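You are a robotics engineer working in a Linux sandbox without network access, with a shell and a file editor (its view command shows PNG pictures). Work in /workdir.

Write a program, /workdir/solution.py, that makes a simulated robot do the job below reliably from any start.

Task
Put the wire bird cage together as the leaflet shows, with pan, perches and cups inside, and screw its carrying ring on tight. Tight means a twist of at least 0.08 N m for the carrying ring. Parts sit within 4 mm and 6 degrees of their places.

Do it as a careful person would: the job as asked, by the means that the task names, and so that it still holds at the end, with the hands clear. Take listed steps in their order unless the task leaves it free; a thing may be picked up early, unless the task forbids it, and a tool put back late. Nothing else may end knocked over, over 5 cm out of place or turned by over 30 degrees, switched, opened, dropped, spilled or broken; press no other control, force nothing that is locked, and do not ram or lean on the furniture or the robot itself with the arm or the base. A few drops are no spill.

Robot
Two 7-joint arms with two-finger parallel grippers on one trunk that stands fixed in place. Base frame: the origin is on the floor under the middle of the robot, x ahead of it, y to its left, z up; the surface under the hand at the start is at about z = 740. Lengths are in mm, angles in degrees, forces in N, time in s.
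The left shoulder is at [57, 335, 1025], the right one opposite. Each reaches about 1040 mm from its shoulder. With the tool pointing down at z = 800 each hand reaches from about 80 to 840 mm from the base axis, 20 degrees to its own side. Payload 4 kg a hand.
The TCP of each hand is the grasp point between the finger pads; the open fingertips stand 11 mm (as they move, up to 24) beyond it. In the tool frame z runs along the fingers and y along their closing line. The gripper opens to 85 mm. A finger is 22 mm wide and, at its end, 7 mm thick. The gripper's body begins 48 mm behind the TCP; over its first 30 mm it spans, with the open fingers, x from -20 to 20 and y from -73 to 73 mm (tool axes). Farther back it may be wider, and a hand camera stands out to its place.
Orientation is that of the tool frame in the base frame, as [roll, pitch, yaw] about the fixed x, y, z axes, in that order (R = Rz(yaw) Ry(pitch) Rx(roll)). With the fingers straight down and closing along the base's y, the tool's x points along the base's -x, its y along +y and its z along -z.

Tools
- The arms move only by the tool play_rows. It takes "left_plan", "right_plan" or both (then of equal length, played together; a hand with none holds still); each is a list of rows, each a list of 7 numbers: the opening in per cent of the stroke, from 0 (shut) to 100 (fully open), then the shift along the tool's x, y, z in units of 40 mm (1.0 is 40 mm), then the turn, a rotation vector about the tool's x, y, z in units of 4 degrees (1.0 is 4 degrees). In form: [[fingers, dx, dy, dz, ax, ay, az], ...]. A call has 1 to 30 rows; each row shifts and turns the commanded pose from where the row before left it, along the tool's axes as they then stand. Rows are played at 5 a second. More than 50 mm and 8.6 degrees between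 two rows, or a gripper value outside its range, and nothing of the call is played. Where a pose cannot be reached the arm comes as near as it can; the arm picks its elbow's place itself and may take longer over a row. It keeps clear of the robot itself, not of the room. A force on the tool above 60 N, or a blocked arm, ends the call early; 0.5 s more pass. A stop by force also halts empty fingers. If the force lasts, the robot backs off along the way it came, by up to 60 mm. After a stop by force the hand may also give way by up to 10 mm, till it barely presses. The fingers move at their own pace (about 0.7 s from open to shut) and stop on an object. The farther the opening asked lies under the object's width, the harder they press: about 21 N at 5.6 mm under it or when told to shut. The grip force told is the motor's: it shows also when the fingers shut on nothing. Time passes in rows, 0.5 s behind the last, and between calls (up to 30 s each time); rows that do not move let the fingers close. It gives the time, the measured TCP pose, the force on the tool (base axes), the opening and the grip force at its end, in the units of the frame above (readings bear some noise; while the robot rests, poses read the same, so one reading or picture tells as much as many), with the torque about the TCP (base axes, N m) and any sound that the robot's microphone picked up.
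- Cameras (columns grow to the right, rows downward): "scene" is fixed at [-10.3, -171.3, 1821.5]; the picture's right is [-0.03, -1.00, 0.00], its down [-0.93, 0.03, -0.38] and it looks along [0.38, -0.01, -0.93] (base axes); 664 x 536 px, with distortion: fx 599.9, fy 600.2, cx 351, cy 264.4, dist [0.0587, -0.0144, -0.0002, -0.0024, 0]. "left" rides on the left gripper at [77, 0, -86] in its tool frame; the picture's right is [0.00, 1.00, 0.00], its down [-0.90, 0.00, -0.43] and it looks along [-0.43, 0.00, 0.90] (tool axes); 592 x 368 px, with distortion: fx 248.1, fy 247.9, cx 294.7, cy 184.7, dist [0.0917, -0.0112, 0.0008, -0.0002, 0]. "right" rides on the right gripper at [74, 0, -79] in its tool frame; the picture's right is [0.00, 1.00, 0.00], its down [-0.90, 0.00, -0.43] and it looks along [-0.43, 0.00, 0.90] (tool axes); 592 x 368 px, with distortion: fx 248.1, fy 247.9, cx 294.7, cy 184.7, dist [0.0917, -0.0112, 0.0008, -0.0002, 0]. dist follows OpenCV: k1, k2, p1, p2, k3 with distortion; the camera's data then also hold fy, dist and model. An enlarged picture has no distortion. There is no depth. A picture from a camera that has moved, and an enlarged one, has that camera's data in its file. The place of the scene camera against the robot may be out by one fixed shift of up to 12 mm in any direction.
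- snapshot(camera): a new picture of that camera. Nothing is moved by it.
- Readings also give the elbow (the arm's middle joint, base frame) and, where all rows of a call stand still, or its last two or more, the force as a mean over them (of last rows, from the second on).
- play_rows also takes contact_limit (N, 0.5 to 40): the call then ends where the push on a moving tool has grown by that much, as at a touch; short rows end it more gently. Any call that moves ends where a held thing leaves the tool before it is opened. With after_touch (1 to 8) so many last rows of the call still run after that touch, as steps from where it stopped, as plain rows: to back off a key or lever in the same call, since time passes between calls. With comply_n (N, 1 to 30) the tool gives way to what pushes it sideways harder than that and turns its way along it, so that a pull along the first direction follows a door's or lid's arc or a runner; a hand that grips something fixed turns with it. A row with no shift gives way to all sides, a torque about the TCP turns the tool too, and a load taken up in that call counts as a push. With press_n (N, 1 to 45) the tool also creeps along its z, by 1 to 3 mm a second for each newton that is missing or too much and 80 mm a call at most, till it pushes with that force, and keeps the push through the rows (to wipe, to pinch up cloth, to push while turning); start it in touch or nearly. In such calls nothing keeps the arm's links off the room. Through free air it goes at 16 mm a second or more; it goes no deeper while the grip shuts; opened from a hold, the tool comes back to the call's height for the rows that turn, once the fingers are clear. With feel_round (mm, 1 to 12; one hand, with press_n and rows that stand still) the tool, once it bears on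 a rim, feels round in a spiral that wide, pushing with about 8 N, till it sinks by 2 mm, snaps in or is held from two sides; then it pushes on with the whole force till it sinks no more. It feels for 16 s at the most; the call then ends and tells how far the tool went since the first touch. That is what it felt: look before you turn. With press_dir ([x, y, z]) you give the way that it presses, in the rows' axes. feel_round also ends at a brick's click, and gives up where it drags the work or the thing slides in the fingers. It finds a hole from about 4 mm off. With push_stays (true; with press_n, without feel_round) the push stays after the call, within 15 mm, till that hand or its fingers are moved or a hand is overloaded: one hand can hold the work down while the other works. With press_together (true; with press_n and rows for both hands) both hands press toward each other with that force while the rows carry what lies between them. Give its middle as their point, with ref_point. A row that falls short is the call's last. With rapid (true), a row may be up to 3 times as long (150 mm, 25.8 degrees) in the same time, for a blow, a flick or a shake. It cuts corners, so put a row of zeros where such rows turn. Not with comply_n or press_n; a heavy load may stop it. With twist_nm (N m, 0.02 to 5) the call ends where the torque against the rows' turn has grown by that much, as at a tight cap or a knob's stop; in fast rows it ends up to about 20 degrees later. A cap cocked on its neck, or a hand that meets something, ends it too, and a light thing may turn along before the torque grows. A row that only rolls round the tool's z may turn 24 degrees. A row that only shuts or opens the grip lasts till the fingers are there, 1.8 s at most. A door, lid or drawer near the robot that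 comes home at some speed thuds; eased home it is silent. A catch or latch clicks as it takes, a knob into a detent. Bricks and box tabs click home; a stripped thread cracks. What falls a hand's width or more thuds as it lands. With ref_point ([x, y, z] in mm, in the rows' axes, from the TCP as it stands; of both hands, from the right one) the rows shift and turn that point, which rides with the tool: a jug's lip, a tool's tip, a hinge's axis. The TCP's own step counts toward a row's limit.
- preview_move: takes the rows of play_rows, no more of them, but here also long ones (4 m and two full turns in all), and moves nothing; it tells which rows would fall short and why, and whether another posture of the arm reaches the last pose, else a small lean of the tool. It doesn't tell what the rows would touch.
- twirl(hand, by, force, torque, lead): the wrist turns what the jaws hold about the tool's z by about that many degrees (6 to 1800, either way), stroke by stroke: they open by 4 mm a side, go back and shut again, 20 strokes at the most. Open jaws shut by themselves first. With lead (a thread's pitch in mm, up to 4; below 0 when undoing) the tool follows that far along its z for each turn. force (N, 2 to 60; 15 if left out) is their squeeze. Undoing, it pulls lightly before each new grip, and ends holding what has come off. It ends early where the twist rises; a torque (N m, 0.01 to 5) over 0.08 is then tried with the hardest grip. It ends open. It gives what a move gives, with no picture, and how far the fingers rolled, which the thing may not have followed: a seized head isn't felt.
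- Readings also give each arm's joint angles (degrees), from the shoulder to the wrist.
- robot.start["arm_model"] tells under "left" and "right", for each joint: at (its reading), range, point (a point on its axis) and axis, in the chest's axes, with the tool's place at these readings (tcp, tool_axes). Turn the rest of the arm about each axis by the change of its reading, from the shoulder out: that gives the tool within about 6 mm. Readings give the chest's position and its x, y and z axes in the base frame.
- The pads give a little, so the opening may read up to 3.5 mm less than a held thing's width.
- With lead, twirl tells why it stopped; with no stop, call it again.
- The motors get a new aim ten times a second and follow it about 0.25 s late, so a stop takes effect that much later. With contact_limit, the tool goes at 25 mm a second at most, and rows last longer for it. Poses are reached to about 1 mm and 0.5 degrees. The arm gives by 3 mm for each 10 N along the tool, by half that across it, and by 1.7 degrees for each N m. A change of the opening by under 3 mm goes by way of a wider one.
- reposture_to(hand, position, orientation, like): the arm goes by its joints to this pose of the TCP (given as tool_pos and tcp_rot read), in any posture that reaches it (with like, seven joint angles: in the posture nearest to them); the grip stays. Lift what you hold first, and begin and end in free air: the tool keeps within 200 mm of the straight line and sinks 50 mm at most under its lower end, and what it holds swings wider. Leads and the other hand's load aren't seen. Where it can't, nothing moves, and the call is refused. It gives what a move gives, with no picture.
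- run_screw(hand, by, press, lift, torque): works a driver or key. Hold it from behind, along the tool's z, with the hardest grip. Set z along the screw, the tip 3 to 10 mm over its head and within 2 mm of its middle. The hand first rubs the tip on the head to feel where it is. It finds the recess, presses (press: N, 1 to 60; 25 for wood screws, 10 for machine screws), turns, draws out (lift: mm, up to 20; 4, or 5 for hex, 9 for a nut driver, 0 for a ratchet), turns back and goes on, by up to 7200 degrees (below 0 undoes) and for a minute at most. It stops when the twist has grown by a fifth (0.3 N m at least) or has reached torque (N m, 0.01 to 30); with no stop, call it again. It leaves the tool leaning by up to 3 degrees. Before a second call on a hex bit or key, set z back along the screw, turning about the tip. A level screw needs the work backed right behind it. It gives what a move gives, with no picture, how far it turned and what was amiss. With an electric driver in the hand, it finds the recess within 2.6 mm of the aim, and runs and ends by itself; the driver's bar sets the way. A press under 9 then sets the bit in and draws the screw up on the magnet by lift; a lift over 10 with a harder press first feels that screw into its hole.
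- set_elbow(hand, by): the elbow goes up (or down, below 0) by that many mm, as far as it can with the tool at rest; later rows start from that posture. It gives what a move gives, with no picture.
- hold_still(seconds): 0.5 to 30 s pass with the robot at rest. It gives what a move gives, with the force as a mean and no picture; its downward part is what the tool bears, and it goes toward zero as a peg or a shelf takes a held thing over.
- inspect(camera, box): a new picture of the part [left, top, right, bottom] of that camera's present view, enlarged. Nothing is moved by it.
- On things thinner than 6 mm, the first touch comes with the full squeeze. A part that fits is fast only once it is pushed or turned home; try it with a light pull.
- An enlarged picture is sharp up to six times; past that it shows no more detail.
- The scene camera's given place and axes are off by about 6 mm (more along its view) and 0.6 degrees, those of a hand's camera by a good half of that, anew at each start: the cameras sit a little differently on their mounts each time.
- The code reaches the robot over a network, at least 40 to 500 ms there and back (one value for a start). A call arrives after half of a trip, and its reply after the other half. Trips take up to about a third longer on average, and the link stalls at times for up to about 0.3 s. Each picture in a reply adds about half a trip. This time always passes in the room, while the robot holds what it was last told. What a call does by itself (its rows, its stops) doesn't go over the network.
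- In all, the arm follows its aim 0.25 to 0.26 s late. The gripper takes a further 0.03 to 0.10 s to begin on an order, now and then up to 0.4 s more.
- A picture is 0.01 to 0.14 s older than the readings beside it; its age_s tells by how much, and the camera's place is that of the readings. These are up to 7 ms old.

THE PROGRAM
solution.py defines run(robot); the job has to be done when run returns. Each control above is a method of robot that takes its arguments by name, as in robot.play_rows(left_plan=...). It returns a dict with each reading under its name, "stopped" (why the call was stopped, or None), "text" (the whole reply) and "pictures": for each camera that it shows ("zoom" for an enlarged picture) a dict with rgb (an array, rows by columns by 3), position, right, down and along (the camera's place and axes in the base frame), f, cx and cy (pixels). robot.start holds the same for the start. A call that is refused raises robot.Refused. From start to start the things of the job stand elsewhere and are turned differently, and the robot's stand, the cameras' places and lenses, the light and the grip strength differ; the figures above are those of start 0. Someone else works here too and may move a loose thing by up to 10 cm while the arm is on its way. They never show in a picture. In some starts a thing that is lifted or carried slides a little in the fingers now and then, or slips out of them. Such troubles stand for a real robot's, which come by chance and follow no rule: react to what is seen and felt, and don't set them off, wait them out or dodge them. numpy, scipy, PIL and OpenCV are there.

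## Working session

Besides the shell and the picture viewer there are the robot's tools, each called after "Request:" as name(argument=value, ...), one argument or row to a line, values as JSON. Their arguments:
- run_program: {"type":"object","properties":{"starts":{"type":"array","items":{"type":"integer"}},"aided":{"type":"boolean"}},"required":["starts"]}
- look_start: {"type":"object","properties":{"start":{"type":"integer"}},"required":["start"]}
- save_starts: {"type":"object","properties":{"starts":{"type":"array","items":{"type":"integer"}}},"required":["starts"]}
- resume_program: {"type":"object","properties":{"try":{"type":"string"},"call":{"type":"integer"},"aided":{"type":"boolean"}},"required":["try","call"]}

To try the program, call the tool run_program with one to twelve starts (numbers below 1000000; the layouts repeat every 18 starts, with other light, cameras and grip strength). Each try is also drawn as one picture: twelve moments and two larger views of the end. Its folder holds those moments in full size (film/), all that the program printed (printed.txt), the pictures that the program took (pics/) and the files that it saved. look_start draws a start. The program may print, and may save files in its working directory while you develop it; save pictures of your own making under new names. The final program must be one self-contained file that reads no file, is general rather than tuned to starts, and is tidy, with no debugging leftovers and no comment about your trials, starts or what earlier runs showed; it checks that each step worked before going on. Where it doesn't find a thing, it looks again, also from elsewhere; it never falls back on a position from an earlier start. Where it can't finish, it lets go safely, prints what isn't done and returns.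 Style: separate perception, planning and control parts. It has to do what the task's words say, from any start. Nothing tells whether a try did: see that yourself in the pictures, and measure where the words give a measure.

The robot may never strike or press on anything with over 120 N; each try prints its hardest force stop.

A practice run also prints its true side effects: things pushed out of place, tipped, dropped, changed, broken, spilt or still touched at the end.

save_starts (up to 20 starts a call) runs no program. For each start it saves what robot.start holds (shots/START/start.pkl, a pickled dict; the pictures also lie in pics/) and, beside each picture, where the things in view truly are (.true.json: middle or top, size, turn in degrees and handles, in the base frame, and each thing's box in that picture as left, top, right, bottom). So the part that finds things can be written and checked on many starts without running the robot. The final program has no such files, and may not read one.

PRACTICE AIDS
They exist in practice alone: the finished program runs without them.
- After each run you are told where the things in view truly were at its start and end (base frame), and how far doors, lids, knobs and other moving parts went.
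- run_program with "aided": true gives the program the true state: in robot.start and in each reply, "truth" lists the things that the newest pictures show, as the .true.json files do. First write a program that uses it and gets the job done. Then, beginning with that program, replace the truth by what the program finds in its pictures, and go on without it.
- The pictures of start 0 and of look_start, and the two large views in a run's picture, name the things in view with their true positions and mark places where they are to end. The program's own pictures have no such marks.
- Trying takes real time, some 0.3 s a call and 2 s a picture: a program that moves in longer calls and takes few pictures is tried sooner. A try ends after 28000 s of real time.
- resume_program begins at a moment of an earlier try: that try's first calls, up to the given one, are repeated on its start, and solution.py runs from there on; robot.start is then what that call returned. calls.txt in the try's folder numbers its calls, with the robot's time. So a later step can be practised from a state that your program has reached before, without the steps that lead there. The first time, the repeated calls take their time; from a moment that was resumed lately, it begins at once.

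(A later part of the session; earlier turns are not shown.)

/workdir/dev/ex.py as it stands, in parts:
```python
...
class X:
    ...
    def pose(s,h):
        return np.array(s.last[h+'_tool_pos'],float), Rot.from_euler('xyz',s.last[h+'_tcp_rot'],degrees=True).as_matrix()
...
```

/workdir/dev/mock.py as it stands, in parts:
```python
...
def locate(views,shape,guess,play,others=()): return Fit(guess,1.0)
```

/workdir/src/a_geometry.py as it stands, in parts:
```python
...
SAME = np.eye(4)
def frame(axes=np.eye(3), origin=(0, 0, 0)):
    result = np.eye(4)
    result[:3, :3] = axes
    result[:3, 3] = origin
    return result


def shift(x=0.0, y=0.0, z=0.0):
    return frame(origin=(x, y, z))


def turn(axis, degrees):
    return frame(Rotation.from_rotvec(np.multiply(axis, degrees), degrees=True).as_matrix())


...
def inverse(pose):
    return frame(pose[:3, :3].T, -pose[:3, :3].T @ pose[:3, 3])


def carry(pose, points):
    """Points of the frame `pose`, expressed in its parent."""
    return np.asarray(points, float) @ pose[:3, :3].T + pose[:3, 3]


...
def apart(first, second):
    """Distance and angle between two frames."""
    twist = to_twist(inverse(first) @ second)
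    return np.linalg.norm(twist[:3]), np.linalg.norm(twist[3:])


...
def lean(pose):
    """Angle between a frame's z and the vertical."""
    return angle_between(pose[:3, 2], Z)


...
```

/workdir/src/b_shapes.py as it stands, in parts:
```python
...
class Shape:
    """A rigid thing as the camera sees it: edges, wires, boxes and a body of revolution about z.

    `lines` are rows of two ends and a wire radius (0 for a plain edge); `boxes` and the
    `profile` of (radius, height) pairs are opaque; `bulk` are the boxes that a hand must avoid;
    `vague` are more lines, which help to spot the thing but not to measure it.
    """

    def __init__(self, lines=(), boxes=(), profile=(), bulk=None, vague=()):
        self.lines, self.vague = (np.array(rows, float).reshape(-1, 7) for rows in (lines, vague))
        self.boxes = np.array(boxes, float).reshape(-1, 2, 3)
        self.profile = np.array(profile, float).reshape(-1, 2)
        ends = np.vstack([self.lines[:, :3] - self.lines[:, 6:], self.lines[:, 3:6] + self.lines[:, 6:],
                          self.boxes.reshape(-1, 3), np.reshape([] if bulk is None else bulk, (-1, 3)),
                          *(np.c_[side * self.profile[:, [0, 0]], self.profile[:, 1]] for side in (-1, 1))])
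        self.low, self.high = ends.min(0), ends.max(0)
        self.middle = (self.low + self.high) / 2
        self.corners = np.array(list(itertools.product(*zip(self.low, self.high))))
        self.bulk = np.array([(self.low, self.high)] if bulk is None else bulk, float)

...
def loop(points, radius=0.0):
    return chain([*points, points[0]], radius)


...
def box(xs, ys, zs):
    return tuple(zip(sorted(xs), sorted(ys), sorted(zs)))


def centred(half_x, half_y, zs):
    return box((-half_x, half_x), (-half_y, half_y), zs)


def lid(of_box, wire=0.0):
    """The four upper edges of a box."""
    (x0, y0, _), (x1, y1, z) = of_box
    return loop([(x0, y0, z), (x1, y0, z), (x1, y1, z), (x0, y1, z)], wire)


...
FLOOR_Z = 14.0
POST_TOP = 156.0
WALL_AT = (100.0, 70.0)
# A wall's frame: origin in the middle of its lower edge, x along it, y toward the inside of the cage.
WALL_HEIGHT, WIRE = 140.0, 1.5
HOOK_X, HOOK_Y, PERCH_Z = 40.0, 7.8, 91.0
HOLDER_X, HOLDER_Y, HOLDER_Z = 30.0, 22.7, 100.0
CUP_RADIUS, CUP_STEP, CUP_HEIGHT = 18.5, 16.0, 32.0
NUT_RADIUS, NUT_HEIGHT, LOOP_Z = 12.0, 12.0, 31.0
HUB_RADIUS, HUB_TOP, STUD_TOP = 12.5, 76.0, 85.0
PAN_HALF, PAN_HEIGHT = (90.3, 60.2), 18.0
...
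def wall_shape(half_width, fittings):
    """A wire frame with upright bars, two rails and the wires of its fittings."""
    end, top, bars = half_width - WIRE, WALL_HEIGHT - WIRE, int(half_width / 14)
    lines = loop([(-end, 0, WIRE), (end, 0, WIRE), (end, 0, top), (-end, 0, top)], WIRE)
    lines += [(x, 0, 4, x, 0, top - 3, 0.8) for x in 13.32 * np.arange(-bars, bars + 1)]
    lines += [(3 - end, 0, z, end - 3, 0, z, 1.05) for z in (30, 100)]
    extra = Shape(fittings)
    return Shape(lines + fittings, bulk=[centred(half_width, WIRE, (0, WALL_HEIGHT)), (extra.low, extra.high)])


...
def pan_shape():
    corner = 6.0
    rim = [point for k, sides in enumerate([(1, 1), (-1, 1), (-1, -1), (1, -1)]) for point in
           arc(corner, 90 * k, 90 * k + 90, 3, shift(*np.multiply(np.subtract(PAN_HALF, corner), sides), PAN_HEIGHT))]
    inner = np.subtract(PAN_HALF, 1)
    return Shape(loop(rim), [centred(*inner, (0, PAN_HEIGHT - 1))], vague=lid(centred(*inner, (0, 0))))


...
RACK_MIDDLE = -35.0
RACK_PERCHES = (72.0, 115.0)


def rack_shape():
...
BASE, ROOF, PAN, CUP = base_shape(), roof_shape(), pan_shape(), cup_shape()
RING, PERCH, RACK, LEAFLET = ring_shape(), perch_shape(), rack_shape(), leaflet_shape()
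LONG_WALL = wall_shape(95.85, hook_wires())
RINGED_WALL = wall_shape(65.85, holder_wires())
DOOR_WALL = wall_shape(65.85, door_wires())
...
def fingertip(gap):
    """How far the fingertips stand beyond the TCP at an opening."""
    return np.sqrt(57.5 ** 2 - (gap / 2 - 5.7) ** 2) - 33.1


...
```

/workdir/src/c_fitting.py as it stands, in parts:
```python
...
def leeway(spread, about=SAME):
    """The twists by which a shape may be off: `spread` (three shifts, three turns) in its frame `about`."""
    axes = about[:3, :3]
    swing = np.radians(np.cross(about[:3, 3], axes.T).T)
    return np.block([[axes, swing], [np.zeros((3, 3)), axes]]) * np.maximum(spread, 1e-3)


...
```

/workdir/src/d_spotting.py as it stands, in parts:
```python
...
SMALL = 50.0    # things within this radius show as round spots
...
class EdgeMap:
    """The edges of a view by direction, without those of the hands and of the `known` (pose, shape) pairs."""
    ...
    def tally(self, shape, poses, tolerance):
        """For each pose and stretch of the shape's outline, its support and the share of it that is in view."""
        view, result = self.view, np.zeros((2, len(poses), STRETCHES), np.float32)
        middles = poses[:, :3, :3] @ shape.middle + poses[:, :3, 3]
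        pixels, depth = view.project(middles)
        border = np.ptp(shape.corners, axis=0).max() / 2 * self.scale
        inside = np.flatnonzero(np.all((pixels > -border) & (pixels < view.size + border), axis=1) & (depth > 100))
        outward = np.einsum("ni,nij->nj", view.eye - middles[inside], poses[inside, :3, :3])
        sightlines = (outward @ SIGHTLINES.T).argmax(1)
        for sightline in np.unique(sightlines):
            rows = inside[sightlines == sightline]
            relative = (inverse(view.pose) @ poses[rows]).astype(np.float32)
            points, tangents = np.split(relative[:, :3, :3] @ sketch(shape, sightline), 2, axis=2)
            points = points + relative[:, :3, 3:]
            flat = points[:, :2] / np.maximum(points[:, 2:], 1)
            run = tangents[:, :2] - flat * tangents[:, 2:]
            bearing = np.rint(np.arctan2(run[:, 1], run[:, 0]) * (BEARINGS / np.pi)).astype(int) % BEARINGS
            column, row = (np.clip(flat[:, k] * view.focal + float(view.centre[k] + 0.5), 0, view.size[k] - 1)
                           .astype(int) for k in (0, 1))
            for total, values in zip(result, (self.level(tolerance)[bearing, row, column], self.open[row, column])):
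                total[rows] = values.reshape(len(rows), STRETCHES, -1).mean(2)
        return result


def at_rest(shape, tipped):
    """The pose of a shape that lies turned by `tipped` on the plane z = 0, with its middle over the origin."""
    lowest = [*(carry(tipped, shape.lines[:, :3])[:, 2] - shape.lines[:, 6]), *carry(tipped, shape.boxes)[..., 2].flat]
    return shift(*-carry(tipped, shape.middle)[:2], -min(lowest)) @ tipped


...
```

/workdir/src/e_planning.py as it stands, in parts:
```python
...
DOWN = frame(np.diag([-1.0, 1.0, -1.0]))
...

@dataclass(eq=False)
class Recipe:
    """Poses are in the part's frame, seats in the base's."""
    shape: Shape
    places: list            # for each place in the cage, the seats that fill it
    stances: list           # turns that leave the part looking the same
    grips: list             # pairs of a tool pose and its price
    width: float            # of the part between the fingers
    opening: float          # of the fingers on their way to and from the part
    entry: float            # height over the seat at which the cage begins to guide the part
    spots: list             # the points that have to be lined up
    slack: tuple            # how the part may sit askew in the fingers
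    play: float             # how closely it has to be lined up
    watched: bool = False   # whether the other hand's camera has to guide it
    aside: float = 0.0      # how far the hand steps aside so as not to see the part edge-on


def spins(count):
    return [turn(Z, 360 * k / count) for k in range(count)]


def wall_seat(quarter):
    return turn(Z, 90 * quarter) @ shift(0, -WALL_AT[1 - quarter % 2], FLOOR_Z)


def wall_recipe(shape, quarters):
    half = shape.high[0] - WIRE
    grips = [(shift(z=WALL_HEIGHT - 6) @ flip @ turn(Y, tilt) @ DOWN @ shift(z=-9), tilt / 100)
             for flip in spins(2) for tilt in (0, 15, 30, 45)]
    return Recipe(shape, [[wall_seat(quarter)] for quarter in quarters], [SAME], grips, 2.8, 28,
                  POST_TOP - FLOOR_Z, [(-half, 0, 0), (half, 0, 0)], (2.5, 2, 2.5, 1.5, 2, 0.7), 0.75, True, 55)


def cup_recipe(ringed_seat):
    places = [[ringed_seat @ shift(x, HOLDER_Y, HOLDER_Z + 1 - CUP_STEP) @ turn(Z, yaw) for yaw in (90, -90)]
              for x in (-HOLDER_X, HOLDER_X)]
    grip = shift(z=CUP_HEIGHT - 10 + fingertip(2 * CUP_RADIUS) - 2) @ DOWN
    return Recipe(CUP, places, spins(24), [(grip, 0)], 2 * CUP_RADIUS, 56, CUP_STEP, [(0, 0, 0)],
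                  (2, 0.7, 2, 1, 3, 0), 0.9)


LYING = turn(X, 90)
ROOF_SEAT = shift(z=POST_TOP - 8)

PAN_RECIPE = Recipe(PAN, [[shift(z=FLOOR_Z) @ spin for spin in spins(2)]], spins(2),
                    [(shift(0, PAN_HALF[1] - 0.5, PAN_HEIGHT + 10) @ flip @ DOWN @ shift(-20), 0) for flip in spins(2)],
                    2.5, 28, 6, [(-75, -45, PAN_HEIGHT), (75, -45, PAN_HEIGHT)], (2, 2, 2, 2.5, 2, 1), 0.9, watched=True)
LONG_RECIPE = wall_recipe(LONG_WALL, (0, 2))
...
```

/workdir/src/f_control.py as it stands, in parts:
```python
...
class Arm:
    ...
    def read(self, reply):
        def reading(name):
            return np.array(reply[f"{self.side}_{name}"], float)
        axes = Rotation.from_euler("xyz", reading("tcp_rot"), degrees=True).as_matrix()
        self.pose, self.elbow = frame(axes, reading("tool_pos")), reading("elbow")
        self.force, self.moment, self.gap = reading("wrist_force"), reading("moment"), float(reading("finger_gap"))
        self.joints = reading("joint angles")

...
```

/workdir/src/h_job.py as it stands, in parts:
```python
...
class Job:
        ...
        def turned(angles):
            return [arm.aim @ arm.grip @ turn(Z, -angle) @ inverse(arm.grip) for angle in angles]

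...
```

```bash
cd /workdir; grep -h "check\|landed" runs/020*/printed.txt runs/021*/printed.txt | cut -c1-150; grep -h "left the tool" runs/021*/log.txt | cut -c1-700; cat dev/x5.py; ls runs | head -20; cat runs/018*/printed.txt | cut -c1-200 | tail -30
```

```text
landed [ 2.85  0.1  -0.45 -0.05  0.23 -0.1 ] [ 0.5 -0.7  3.1]
check tin pan 0.98 [ 0.43  2.15  2.67 -0.2   0.05  0.39]
landed [-0.79  0.28  0.06 -0.12  0.11  0.1 ] [-0.6  1.8  2.7]
check long cage wall 0.83 [-0.53  0.7   1.36 -0.2  -0.04  0.03]
landed [ 0.42  0.18  0.23 -0.27 -0.09 -0.22] [ 0.4 -0.3  3.6]
check long cage wall 0.94 [ 0.32 -0.44  1.35  0.01  0.   -0.09]
landed [-0.28  0.21  0.67  0.33  0.17 -0.18] [0.  0.2 2. ]
check cage door wall 0.87 [0.74 0.46 0.61 0.27 0.   0.06]
landed [-2.45 -1.21  0.04 -0.27  0.12  0.19] [-0.4  3.   4.2]
check ringed cage wall 0.84 [-0.   -0.15 -0.16  0.15 -0.21  0.69]
landed [-0.21 -1.04  0.35 -0.33 -0.22  0.1 ] [-1.  -0.7  3.3]
check wooden perch 0.93 [-0.34  0.43  0.19  0.13 -0.13  0.  ]
landed [-0.74 -0.35  0.36 -0.6  -0.23 -0.2 ] [0.6 0.1 3.7]
check wooden perch 0.95 [-0.28  1.34  1.11  0.96 -0.14  0.  ]
landed [-0.08 -0.24 -0.08 -0.11  0.17 -0.04] [-0.6  0.1  3.1]
check blue feed cup 0.78 [-0.7  -0.08 -0.91  0.21  1.43 -0.08]
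landed [-0.05  0.3   0.67  0.36  0.22  0.13] [0.5 0.1 5.1]
check tin pan 0.97 [ 0.32 -1.99 -0.41  0.64 -0.31  0.69]
landed [ 0.23 -0.17  4.13  0.17  0.07 -0.05] [ 0.  -0.1  0.8]
landed [ 0.01  0.35  0.38 -0.05 -0.31 -0.06] [0.2 0.5 3.1]
check long cage wall 0.93 [-0.34 -0.33  0.05 -0.03  0.07 -0.47]
landed [ 0.32  0.44  0.88  0.13 -0.17 -0.06] [-1.1 -0.7  2.5]
check long cage wall 0.92 [ 0.58 -0.23  1.36 -0.45 -0.15  0.25]
landed [-0.02 -0.6   0.21  0.09 -0.01  0.04] [-1.4 -0.8  2.5]
check cage door wall 0.81 [-0.53 -0.99  0.59 -0.35  0.24 -0.08]
landed [-0.29  0.16  0.62  0.37  0.12 -0.19] [2.1 0.5 3.4]
check ringed cage wall 0.64 [ 0.52  0.01 -0.37 -0.3   0.19 -0.16]
landed [-0.14  0.81  0.32 -0.13 -0.35 -0.02] [-0.7 -0.3  4.3]
check wooden perch 0.96 [-0.11 -1.38  0.05  0.46 -0.15  0.01]
landed [-0.38  1.37  0.61 -0.08  0.02 -0.12] [-1.  -0.2  5.3]
check wooden perch 0.96 [-0.56  0.71  0.32  1.1   0.09  0.01]
landed [-0.14  0.28 -1.22 -0.17 -0.33 -0.11] [0.2 0.  3.5]
check blue feed cup 0.83 [ 0.19  0.31 -1.67 -0.46 -1.37  0.14]
landed [-0.23 -0.85 -0.25 -0.25  0.12 -0.18] [-0.3 -1.1  3.1]
check blue feed cup 0.86 [ 0.46  0.42 -3.67 -0.61 -0.9  -0.05]
222 436.2 play_rows {'right_plan': 25}  r [481.6, -425.8, 971.9] [-179.2, -0.7, 66.9] F[0.6, -0.4, 0.9] M[0.01, 0.02, 0.0] gap 0.0 J[-27, 23, -19, 94, 7, 65, 73] STOP stopped in row 12 (right hand): the held thing left the tool; the commanded pose is now the measured one right joints allow a turn about the tool's z of: [320.0, -160.0] | stopped in row 12 (right hand): the held thing left the tool; the commanded pose is now the measured one
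## TROUBLE the right hand ended 273 mm and 69 degrees short: stopped in row 12 (right hand): the held thing left the tool; the commanded pose is now the measured one
def run(robot):
    robot = Spy(robot); cell = Cell(robot); seed(cell, robot.start["truth"]); say("cal", [a.calibrate() for a in cell.arms])
    job = Job(cell); roof = get(cell, ROOF)[0]; ring = get(cell, RING)[0]
    job.fit(ROOF_RECIPE, roof); say("roof done", robot.last["time_s"])
    recipe = RING_RECIPE
    arm, stance, grip, seat = job.choose(recipe, ring, recipe.places[0])
    ring.pose = ring.pose @ stance
    job.pick(arm, recipe, ring, grip)
    def cost(seat): return max(abs(arm.reach.roll(cell.base.pose @ seat @ turn(Z, -a) @ grip)) for a in (0, 60, 120, 180))
    seat = min(recipe.places[0], key=cost)
    cell.travel(arm, shift(z=30) @ cell.base.pose @ seat @ inverse(arm.grip))
    v = arm.look(carry(arm.pose @ arm.grip, RING.corners), 25)
    cell.find_load(arm, [v], leeway(recipe.slack, inverse(arm.grip)))
    w = arm.look(carry(roof.pose, ROOF.corners))
    fit = locate([w, v], ROOF, roof.pose, resting(roof.pose, 2, 1.5, .3, .7), [(arm.pose @ arm.grip, RING)])
    say("roof seen", fit.quality, to_twist(inverse(roof.pose) @ fit.pose), "grip", to_twist(arm.grip @ grip))
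    cell.set_base(fit.pose @ inverse(roof.seat))
    cell.face(arm.other, (roof.pose @ shift(z=90))[:3, 3], (260, 300), (20, 28), other_at=[arm.pose @ turn(Z, a) for a in range(0, 181, 45)])
    def peek(tag):
        p = carry(roof.pose, [(0, 0, 70), (0, 0, 110)]); vv = arm.other.look(p, 15); cv2.imwrite(f"peek_{tag}.png", vv.rgb[::-1, ::-1, ::-1])
    job.line_up(arm, recipe, seat, 15, .7); peek("00")
    say("hit", arm.feel(-Z * 14, 3), job.height_over(arm, seat))
    arm.press(5, [arm.aim] * 6); say("pressed", job.height_over(arm, seat), arm.force, arm.moment); peek("01")
    def about(a): return arm.aim @ arm.grip @ turn(Z, -a) @ inverse(arm.grip)
    for k in range(14):
        stopped = arm.press(5, [about(a) for a in range(10, 181, 10)], twist_nm=0.15)
        say("stroke", k, round(job.height_over(arm, seat), 2), arm.force, arm.moment, arm.gap, (stopped or "")[:90])
        if k % 2 == 0 or stopped: peek(f"{k+2:02d}")
        if stopped: break
        arm.fingers(50); arm.play([about(-a) for a in range(20, 181, 20)]); arm.fingers(0)
    for k in range(4):
        stopped = arm.press(5, [about(a) for a in (2, 4, 4, 4)])
        say("more", round(job.height_over(arm, seat), 2), heading(arm.pose[:3, 0]), arm.force, arm.moment, stopped)
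    arm.fingers(40); arm.load = None; arm.slide(Z * 70); peek("99")
002_start1
003_start4
004_start4
005_start16
006_start16
007_start16
008_start16
009_start16
010_start16
011_start16
012_start16
013_start1
014_start12
015_start12
015_start7
016_start7
017_start12
018_start12
019_start1
020_start1
cal [np.True_, np.True_]
landed [ 0.28 -0.04 -2.24  0.05  0.7  -0.08] [-0.2 -0.5  2.3]
check cage roof 0.84 [-0.58 -0.54 -1.58  0.    0.53 -0.22]
roof done 56.7
roof seen 0.8587719298245614 [ 0.16 -1.5  -0.32 -0.02  0.22 -0.18] grip [-1.22  0.17 -1.04  0.23  1.15 -0.28]
hit True 5.28755663498896
pressed 5.28755663498896 [-1.1  0.1  4.5] [0.04 0.16 0.03]
stroke 0 4.99 [-0.5  0.4  3.7] [-0.03  0.02  0.02] 3.9 
stroke 1 4.49 [-0.4 -1.5  4.7] [-0.02  0.07 -0.02] 4.0 
stroke 2 3.99 [-1.2 -0.5  6.7] [-0.02  0.04  0.03] 4.0 
stroke 3 3.89 [-1.   0.2  3.3] [-0.02 -0.1   0.03] 3.8 
stroke 4 2.89 [ 1.3 -0.9  4.3] [0.03 0.08 0.  ] 4.1 
stroke 5 2.09 [-1.1  0.1  4.5] [ 0.02  0.04 -0.02] 4.2 
stroke 6 2.09 [ 0.2 -1.8  4.3] [0.02 0.06 0.03] 4.4 
stroke 7 1.49 [ 1.1 -0.7  4.5] [0.06 0.07 0.02] 3.9 
stroke 8 0.79 [-0.5 -0.4  4.2] [0.   0.06 0.02] 4.1 
stroke 9 0.69 [-0.7  0.2  4. ] [0.05 0.02 0.03] 3.9 
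stroke 10 0.29 [-0.1  0.7  4.9] [-0.01  0.1   0.01] 4.0 
stroke 11 -0.21 [-0.6 -1.7  5. ] [-0.02  0.08  0.13] 3.7 
stroke 12 -0.71 [-1.  -0.9  0.5] [-0.06  0.05 -0.01] 4.1 stopped in row 2 (right hand): the torque grew by the amount asked; the commanded pose is 
more -0.71 124.59999999999998 [ 0.4 -0.8  4.5] [0.03 0.05 0.39] None
more -0.71 121.0 [-0.1 -0.8  3.4] [-0.05  0.02  0.73] None
more -0.61 117.20000000000002 [-0.5  0.4  4.7] [-0.02  0.03  0.75] None
more -0.71 113.1 [-1.3 -0.6  3.8] [ 0.02 -0.01  0.67] None
```

```bash
cd /workdir; cp -r src old/src_$(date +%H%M); python3 - <<'PYEOF'
s=open('src/b_shapes.py').read()
s=s.replace('''    `vague` are more lines, which help to spot the thing but not to measure it.
    """

    def __init__(self, lines=(), boxes=(), profile=(), bulk=None, vague=()):
''','''    `vague` are more lines, which help to spot the thing but not to measure it; a wall's
    `fittings` are the shape of the wires that tell its kind and its sides apart.
    """

    def __init__(self, lines=(), boxes=(), profile=(), bulk=None, vague=(), fittings=None):
        self.fittings = fittings
''')
s=s.replace('''        self.middle = (self.low + self.high) / 2
''','''        self.middle, self.radius = (self.low + self.high) / 2, np.linalg.norm(self.high - self.low) / 2
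''')
s=s.replace("WALL_HEIGHT, WIRE = 140.0, 1.5","WALL_HEIGHT, WIRE, BAR, BAR_PITCH = 140.0, 1.5, 0.8, 13.32")
s=s.replace("lines += [(x, 0, 4, x, 0, top - 3, 0.8) for x in 13.32 * np.arange(-bars, bars + 1)]","lines += [(x, 0, 4, x, 0, top - 3, BAR) for x in BAR_PITCH * np.arange(-bars, bars + 1)]")
s=s.replace('''    extra = Shape(fittings)
    return Shape(lines + fittings, bulk=[centred(half_width, WIRE, (0, WALL_HEIGHT)), (extra.low, extra.high)])''','''    extra = Shape(fittings)
    return Shape(lines + fittings, bulk=[centred(half_width, WIRE, (0, WALL_HEIGHT)), (extra.low, extra.high)],
                 fittings=extra)''')
s=s.replace('''    inner = np.subtract(PAN_HALF, 1)
    return Shape(loop(rim), [centred(*inner, (0, PAN_HEIGHT - 1))], vague=lid(centred(*inner, (0, 0))))''','''    x, y = np.subtract(PAN_HALF, 1)
    floor, upright = centred(x, y, (0, 1)), (0, PAN_HEIGHT)
    sides = [solid for side in (-1, 1) for solid in (box((-x, x), (side * y, side * (y + 1)), upright),
                                                     box((side * x, side * (x + 1)), (-y, y), upright))]
    return Shape(loop(rim), [centred(x, y, (0, PAN_HEIGHT - 1))], bulk=[floor, *sides], vague=lid(floor))''')
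s=s.replace('''RACK_PERCHES = (72.0, 115.0)
''','''RACK_PERCHES = (72.0, 115.0)
LYING = turn(X, 90)
''')
open('src/b_shapes.py','w').write(s)

s=open('src/d_spotting.py').read()
s=s.replace("border = np.ptp(shape.corners, axis=0).max() / 2 * self.scale","border = 0.7 * shape.radius * self.scale")
a=s.index('def at_rest(')
s=s[:a]+'''def wall_rests(shape):
    """Flat on its back, or propped up by its fittings."""
    propped = np.degrees(np.arctan2(shape.high[1] - WIRE, shape.fittings.middle[2]))
    return [(LYING, 360), (turn(X, propped - 90), 360)]


# The ways in which a shape may be tipped on the table, each with the yaw after which it looks the same again.
RESTS = {BASE: [(SAME, 180)], ROOF: [(SAME, 180)], PAN: [(SAME, 180)], RACK: [(SAME, 360)],
         LEAFLET: [(turn(Z, -135), 90)], PERCH: [(LYING, 180)],
         CUP: [(SAME, 1), (turn(X, 65), 360), (LYING, 360)],
         RING: [(SAME, 180), (turn(X, 106), 360), (turn(Y, 79), 360)],
         **{wall: wall_rests(wall) for wall in (LONG_WALL, RINGED_WALL, DOOR_WALL)}}


def lowest(shape, pose):
    """The height of a shape's lowest point."""
    return min([*(carry(pose, shape.lines[:, :3])[:, 2] - shape.lines[:, 6]), *carry(pose, shape.boxes)[..., 2].flat])


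def resting(pose, aside, height, tilt, yaw):
    """The leeway of a thing that rests at about that pose."""
    return leeway((aside, aside, height, tilt, tilt, yaw), frame(pose[:3, :3].T))


def roughly(shape, pose):
    """The leeway of a thing whose place is known to a few mm."""
    tilt = 3 if lean(pose) > 20 else 2 if shape is ROOF or shape.fittings else 0.3
    return resting(pose, 3, 3, tilt, max(np.degrees(3 / shape.radius), 2))


def distinct(shape, poses, scores, spacing, count):
    """Indices of the best poses that put the shape's corners `spacing` apart."""
    order = np.argsort(-scores)[:200 * count]
    corners = poses[order, :3, :3] @ shape.corners.T + poses[order, :3, 3:]
    chosen, left = [], np.ones(len(order), bool)
    while left.any() and len(chosen) < count:
        best = left.argmax()
        chosen.append(order[best])
        left &= np.linalg.norm(corners - corners[best], axis=1).mean(1) > spacing
    return chosen


def spot(views, shape, area, heights, known, count=1):
    """The likeliest poses of a shape that rests within an area (two corners) and between two heights."""
    maps = [EdgeMap(view, known, heights[0]) for view in views]
    step, random = np.clip(shape.radius / 9, 7, 22), np.random.default_rng(0)
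    ways = np.array([turn(Z, yaw) @ shift(*-carry(tipped, shape.middle)[:2], -lowest(shape, tipped)) @ tipped
                     for tipped, period in RESTS[shape]
                     for yaw in np.arange(0, period, np.degrees(1.3 * step / shape.radius))], np.float32)

    def poses_of(tries):
        """From rows of x, y, z, more yaw and the number of a way of lying."""
        poses = ways[tries[:, 4].astype(int)]
        flat = (poses[:, 0] + 1j * poses[:, 1]) * np.exp(1j * tries[:, 3:4])
        poses[:, 0], poses[:, 1] = flat.real, flat.imag
        poses[:, :3, 3] += tries[:, :3]
        return poses

    def roundness(places):
        support, seen = sum(edges.roundness(places + 18 * Z) for edges in maps)
        return support / (seen + 0.5)

    def scores(tries, tolerance):
        poses = poses_of(tries)
        support, seen = sum(edges.tally(shape, poses, tolerance) for edges in maps)
        stretches = support / (seen + 1.0)
        merit = stretches.mean(1) - 0.6 * stretches.std(1)
        return merit + 0.3 * roundness(tries[:, :3]) if shape.radius < SMALL else merit

    grid = np.meshgrid(*(np.arange(*ends, step) for ends in np.transpose(area)), np.mean(heights))
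    places = np.stack(grid, -1).reshape(-1, 3)
    if shape.radius < SMALL:
        places = places[np.argsort(-roundness(places))[:600]]
    tries = np.array([(*place, 0, way) for place in places for way in range(len(ways))], np.float32)
    tries = tries[distinct(shape, poses_of(tries), scores(tries, 0.7 * step), 2 * step, 120)]
    for tolerance in step * np.repeat([0.45, 0.25, 0.12], 2):
        near = np.repeat(tries[:, None], 50, 1)
        near[:, 1:] += random.normal(size=near[:, 1:].shape) * tolerance * [1, 1, 1, 1 / shape.radius, 0]
        near[..., 2] = np.clip(near[..., 2], *heights)
        merit = scores(near.reshape(-1, 5), tolerance).reshape(len(tries), -1)
        tries = near[np.arange(len(near)), merit.argmax(1)]
        tries = tries[distinct(shape, poses_of(tries), merit.max(1), step, max(count, int(0.7 * len(tries))))]
    poses = poses_of(tries[:count]).astype(float)
    return [frame(Rotation.from_matrix(pose[:3, :3]).as_matrix(), pose[:3, 3]) for pose in poses]


def recognise(views, shape, guesses, others):
    """The best fit of a shape near any of the guesses. A wall is also tried a bar further on and the other way round."""
    def near(guess):
        return locate(views, shape, guess, roughly(shape, guess), others)

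    fit = max(map(near, guesses), key=lambda fit: fit.quality)
    if shape.fittings:
        for way in (-BAR_PITCH, BAR_PITCH):
            while (further := near(fit.pose @ shift(way))).quality > fit.quality + 0.02:
                fit = further
        front, back = (locate(views, shape.fittings, fit.pose @ turn(Z, yaw), leeway([0.4] * 3 + [0.1] * 3), others)
                       for yaw in (0, 180))
        if back.quality > front.quality + 0.15:
            fit.pose = fit.pose @ turn(Z, 180)
        if max(front.quality, back.quality) < 0.4:
            fit.quality = 0
    return fit
'''
open('src/d_spotting.py','w').write(s)

s=open('src/e_planning.py').read()
a=s.index('@dataclass(eq=False)\nclass Recipe')
s=s[:a]+'''@dataclass(eq=False)
class Grip:
    """A way of holding a part."""
    pose: np.ndarray        # of the tool, in the part's frame
    width: float            # of the part between the fingers
    opening: float          # of the fingers on their way to and from the part
    price: float = 0.0
    aside: float = 0.0      # how far the hand steps aside so as not to see the part edge-on
    aloft: bool = False     # whether the part can leave it only for the other hand


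@dataclass(eq=False)
class Recipe:
    """Poses are in the part's frame, seats in the base's."""
    shape: Shape
    places: list            # for each place in the cage, the seats that fill it
    stances: list           # turns that leave the part looking the same
    grips: list             # those that set it in
    entry: float            # height over the seat at which the cage begins to guide the part
    spots: list             # the points that have to be lined up
    slack: tuple            # how the part may sit askew in the fingers
    play: float             # how closely it has to be lined up
    watched: bool = False   # whether the other hand's camera has to guide it
    holds: list = ()        # the grips that take it from where none of the others can


def spins(count):
    return [turn(Z, 360 * k / count) for k in range(count)]


def pinch(point, width, depth, *turns):
    """The tool pose whose fingertips reach `depth` past a point: from above, unless it is turned."""
    return np.linalg.multi_dot([shift(*point), *turns, DOWN, shift(z=depth - fingertip(width))])


def wall_seat(quarter):
    return turn(Z, 90 * quarter) @ shift(0, -WALL_AT[1 - quarter % 2], FLOOR_Z)


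def wall_recipe(shape, quarters):
    """A wall is held by its top; one that lies flat is first taken with the fingers between its bars."""
    half, span = shape.high[0] - WIRE, 2 * (BAR_PITCH + BAR)
    grips = [Grip(pinch((0, 0, WALL_HEIGHT - 6), 2.8, 15.3, flip, turn(Y, tilt)), 2.8, 28, tilt / 100, 55)
             for flip in spins(2) for tilt in (0, 15, 30, 45)]
    holds = [Grip(pinch((0, 0, 62), span, 0.5, turn(X, side), turn(Z, yaw)), span, span + 5, aloft=True)
             for side in (-90, 90) for yaw in (-90, 90)]
    return Recipe(shape, [[wall_seat(quarter)] for quarter in quarters], [SAME], grips, POST_TOP - FLOOR_Z,
                  [(-half, 0, 0), (half, 0, 0)], (2.5, 2, 2.5, 1.5, 2, 0.7), 0.75, True, holds)


def cup_recipe(ringed_seat):
    """A cup is held by its band; one that lies or stands far off is first set down with a slanted grip."""
    places = [[ringed_seat @ shift(x, HOLDER_Y, HOLDER_Z + 1 - CUP_STEP) @ turn(Z, yaw) for yaw in (90, -90)]
              for x in (-HOLDER_X, HOLDER_X)]
    band, width = (0, 0, (CUP_STEP + CUP_HEIGHT) / 2), 2 * CUP_RADIUS
    holds = [Grip(pinch(band, width, 6, turn(Y, tilt)), width, 56, abs(tilt) / 100) for tilt in (-45, -30, 30, 45, 60)]
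    return Recipe(CUP, places, spins(24), [Grip(pinch(band, width, 4), width, 56)], CUP_STEP, [(0, 0, 0)],
                  (2, 0.7, 2, 1, 3, 0), 0.9, holds=holds)


def pan_recipe():
    grips = [Grip(pinch((0, PAN_HALF[1] - 0.5, PAN_HEIGHT), 2.5, 14.3, flip) @ shift(-20), 2.5, 28) for flip in spins(2)]
    return Recipe(PAN, [[shift(z=FLOOR_Z) @ spin for spin in spins(2)]], spins(2), grips, 6,
                  [(-75, -45, PAN_HEIGHT), (75, -45, PAN_HEIGHT)], (2, 2, 2, 2.5, 2, 1), 0.9, True)


def perch_recipe():
    places = [[shift(x, 0, FLOOR_Z + PERCH_Z) @ spin @ LYING for spin in spins(2)] for x in (-HOOK_X, HOOK_X)]
    grips = [Grip(pinch((0, 0, 0), 10, depth, inverse(LYING), turn(Z, 90)), 10, 28, price)
             for depth, price in ((12.4, 0), (4, 2))]
    return Recipe(PERCH, places, [SAME, turn(Y, 180)], grips, POST_TOP - FLOOR_Z - PERCH_Z + 5,
                  [(0, 0, -67), (0, 0, 67)], (2, 0.7, 2, 0.1, 2.5, 0.7), 0.9)


def roof_recipe():
    grips = [Grip(pinch((0, 0, HUB_TOP), 2 * HUB_RADIUS, 17, spin), 2 * HUB_RADIUS, 50) for spin in spins(12)]
    return Recipe(ROOF, [[ROOF_SEAT @ spin for spin in spins(2)]], spins(2), grips, 8,
                  [(-105, -75, 0), (105, 75, 0), (-105, 75, 0), (105, -75, 0)], (2, 0.7, 2, 1, 2, 2), 0.7, True)


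def ring_recipe():
    """The ring is held by its loop; one that lies is first taken by its nut or slantwise."""
    centre, wire, nut = (0, 0, LOOP_Z), 4.4, 2 * NUT_RADIUS
    holds = [Grip(pinch((0, 0, 0.5), nut, 5, spin, turn(Y, 90), flip), nut, 44, 1, aloft=True)
             for spin in spins(4)[:2] for flip in spins(2)]
    holds += [Grip(pinch(centre, wire, 10, turn(Y, tilt)), wire, 36, abs(tilt) / 100) for tilt in (-45, -30, 30, 45, 55)]
    return Recipe(RING, [[ROOF_SEAT @ shift(z=HUB_TOP) @ spin for spin in spins(24)]], spins(2),
                  [Grip(pinch(centre, wire, 16), wire, 36)], STUD_TOP - HUB_TOP, [(0, 0, 0)],
                  (2, 0.5, 1, 0.7, 3, 0.5), 0.7, holds=holds)
'''
s=s.replace('''@dataclass(eq=False)
class Grip:''','''ROOF_SEAT = shift(z=POST_TOP - 8)


@dataclass(eq=False)
class Grip:''')
open('src/e_planning.py','w').write(s)
PYEOF
cd dev; python3 - <<'PYEOF'
import glob
for f in sorted(glob.glob('/workdir/src/[a-e]_*.py')): exec(open(f).read())
new=dict(pan=pan_recipe(),wall=wall_recipe(LONG_WALL,(0,2)),perch=perch_recipe(),roof=roof_recipe(),ring=ring_recipe(),cup=cup_recipe(SAME))
G={}
for f in sorted(glob.glob(sorted(glob.glob('/workdir/old/src_*'))[-1]+'/[a-e]_*.py')): exec(open(f).read(),G)
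old=dict(pan=G['PAN_RECIPE'],wall=G['LONG_RECIPE'],perch=G['PERCH_RECIPE'],roof=G['ROOF_RECIPE'],ring=G['RING_RECIPE'],cup=G['cup_recipe'](SAME))
for k in new: print(k,[np.round(apart(a.pose,b[0]),2) for a,b in zip(new[k].grips,old[k].grips)][:4])
print([round(fingertip(g),1) for g in (0,2.8,10,25,28,33,37,56,85)])
PYEOF
```

```text
Traceback (most recent call last):
  File "<stdin>", line 6, in <module>
KeyError: 'PAN_RECIPE'
```

```bash
cd /workdir; ls old | grep src_; cat > /tmp/cmp.py <<'PYEOF'
import glob
for f in sorted(glob.glob('/workdir/src/[a-e]_*.py')): exec(open(f).read())
new=dict(pan=pan_recipe(),wall=wall_recipe(LONG_WALL,(0,2)),perch=perch_recipe(),roof=roof_recipe(),ring=ring_recipe(),cup=cup_recipe(SAME))
G={}
import os
d=max(glob.glob('/workdir/old/src_*'),key=os.path.getmtime); print(d)
for f in sorted(glob.glob(d+'/[a-e]_*.py')): exec(open(f).read(),G)
old=dict(pan=G['PAN_RECIPE'],wall=G['LONG_RECIPE'],perch=G['PERCH_RECIPE'],roof=G['ROOF_RECIPE'],ring=G['RING_RECIPE'],cup=G['cup_recipe'](SAME))
for k in new: print(k,[np.round(apart(a.pose,b[0]),2) for a,b in zip(new[k].grips,old[k].grips)][:4])
print([round(fingertip(g),1) for g in (0,2.8,10,25,28,33,37,56,85)])
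PYEOF
python3 /tmp/cmp.py
```

```text
src_2209
src_v1
/workdir/old/src_2209
pan [array([0.07, 0.  ]), array([0.07, 0.  ])]
wall [array([0.06, 0.  ]), array([0.06, 0.  ]), array([0.06, 0.  ]), array([0.06, 0.  ])]
perch [array([0., 0.])]
roof [array([0., 0.]), array([0., 0.]), array([0., 0.]), array([0., 0.])]
ring [array([0.01, 0.  ])]
cup [array([0., 0.])]
[np.float64(24.1), np.float64(24.2), np.float64(24.4), np.float64(24.0), np.float64(23.8), np.float64(23.4), np.float64(23.0), np.float64(19.9), np.float64(11.1)]
```

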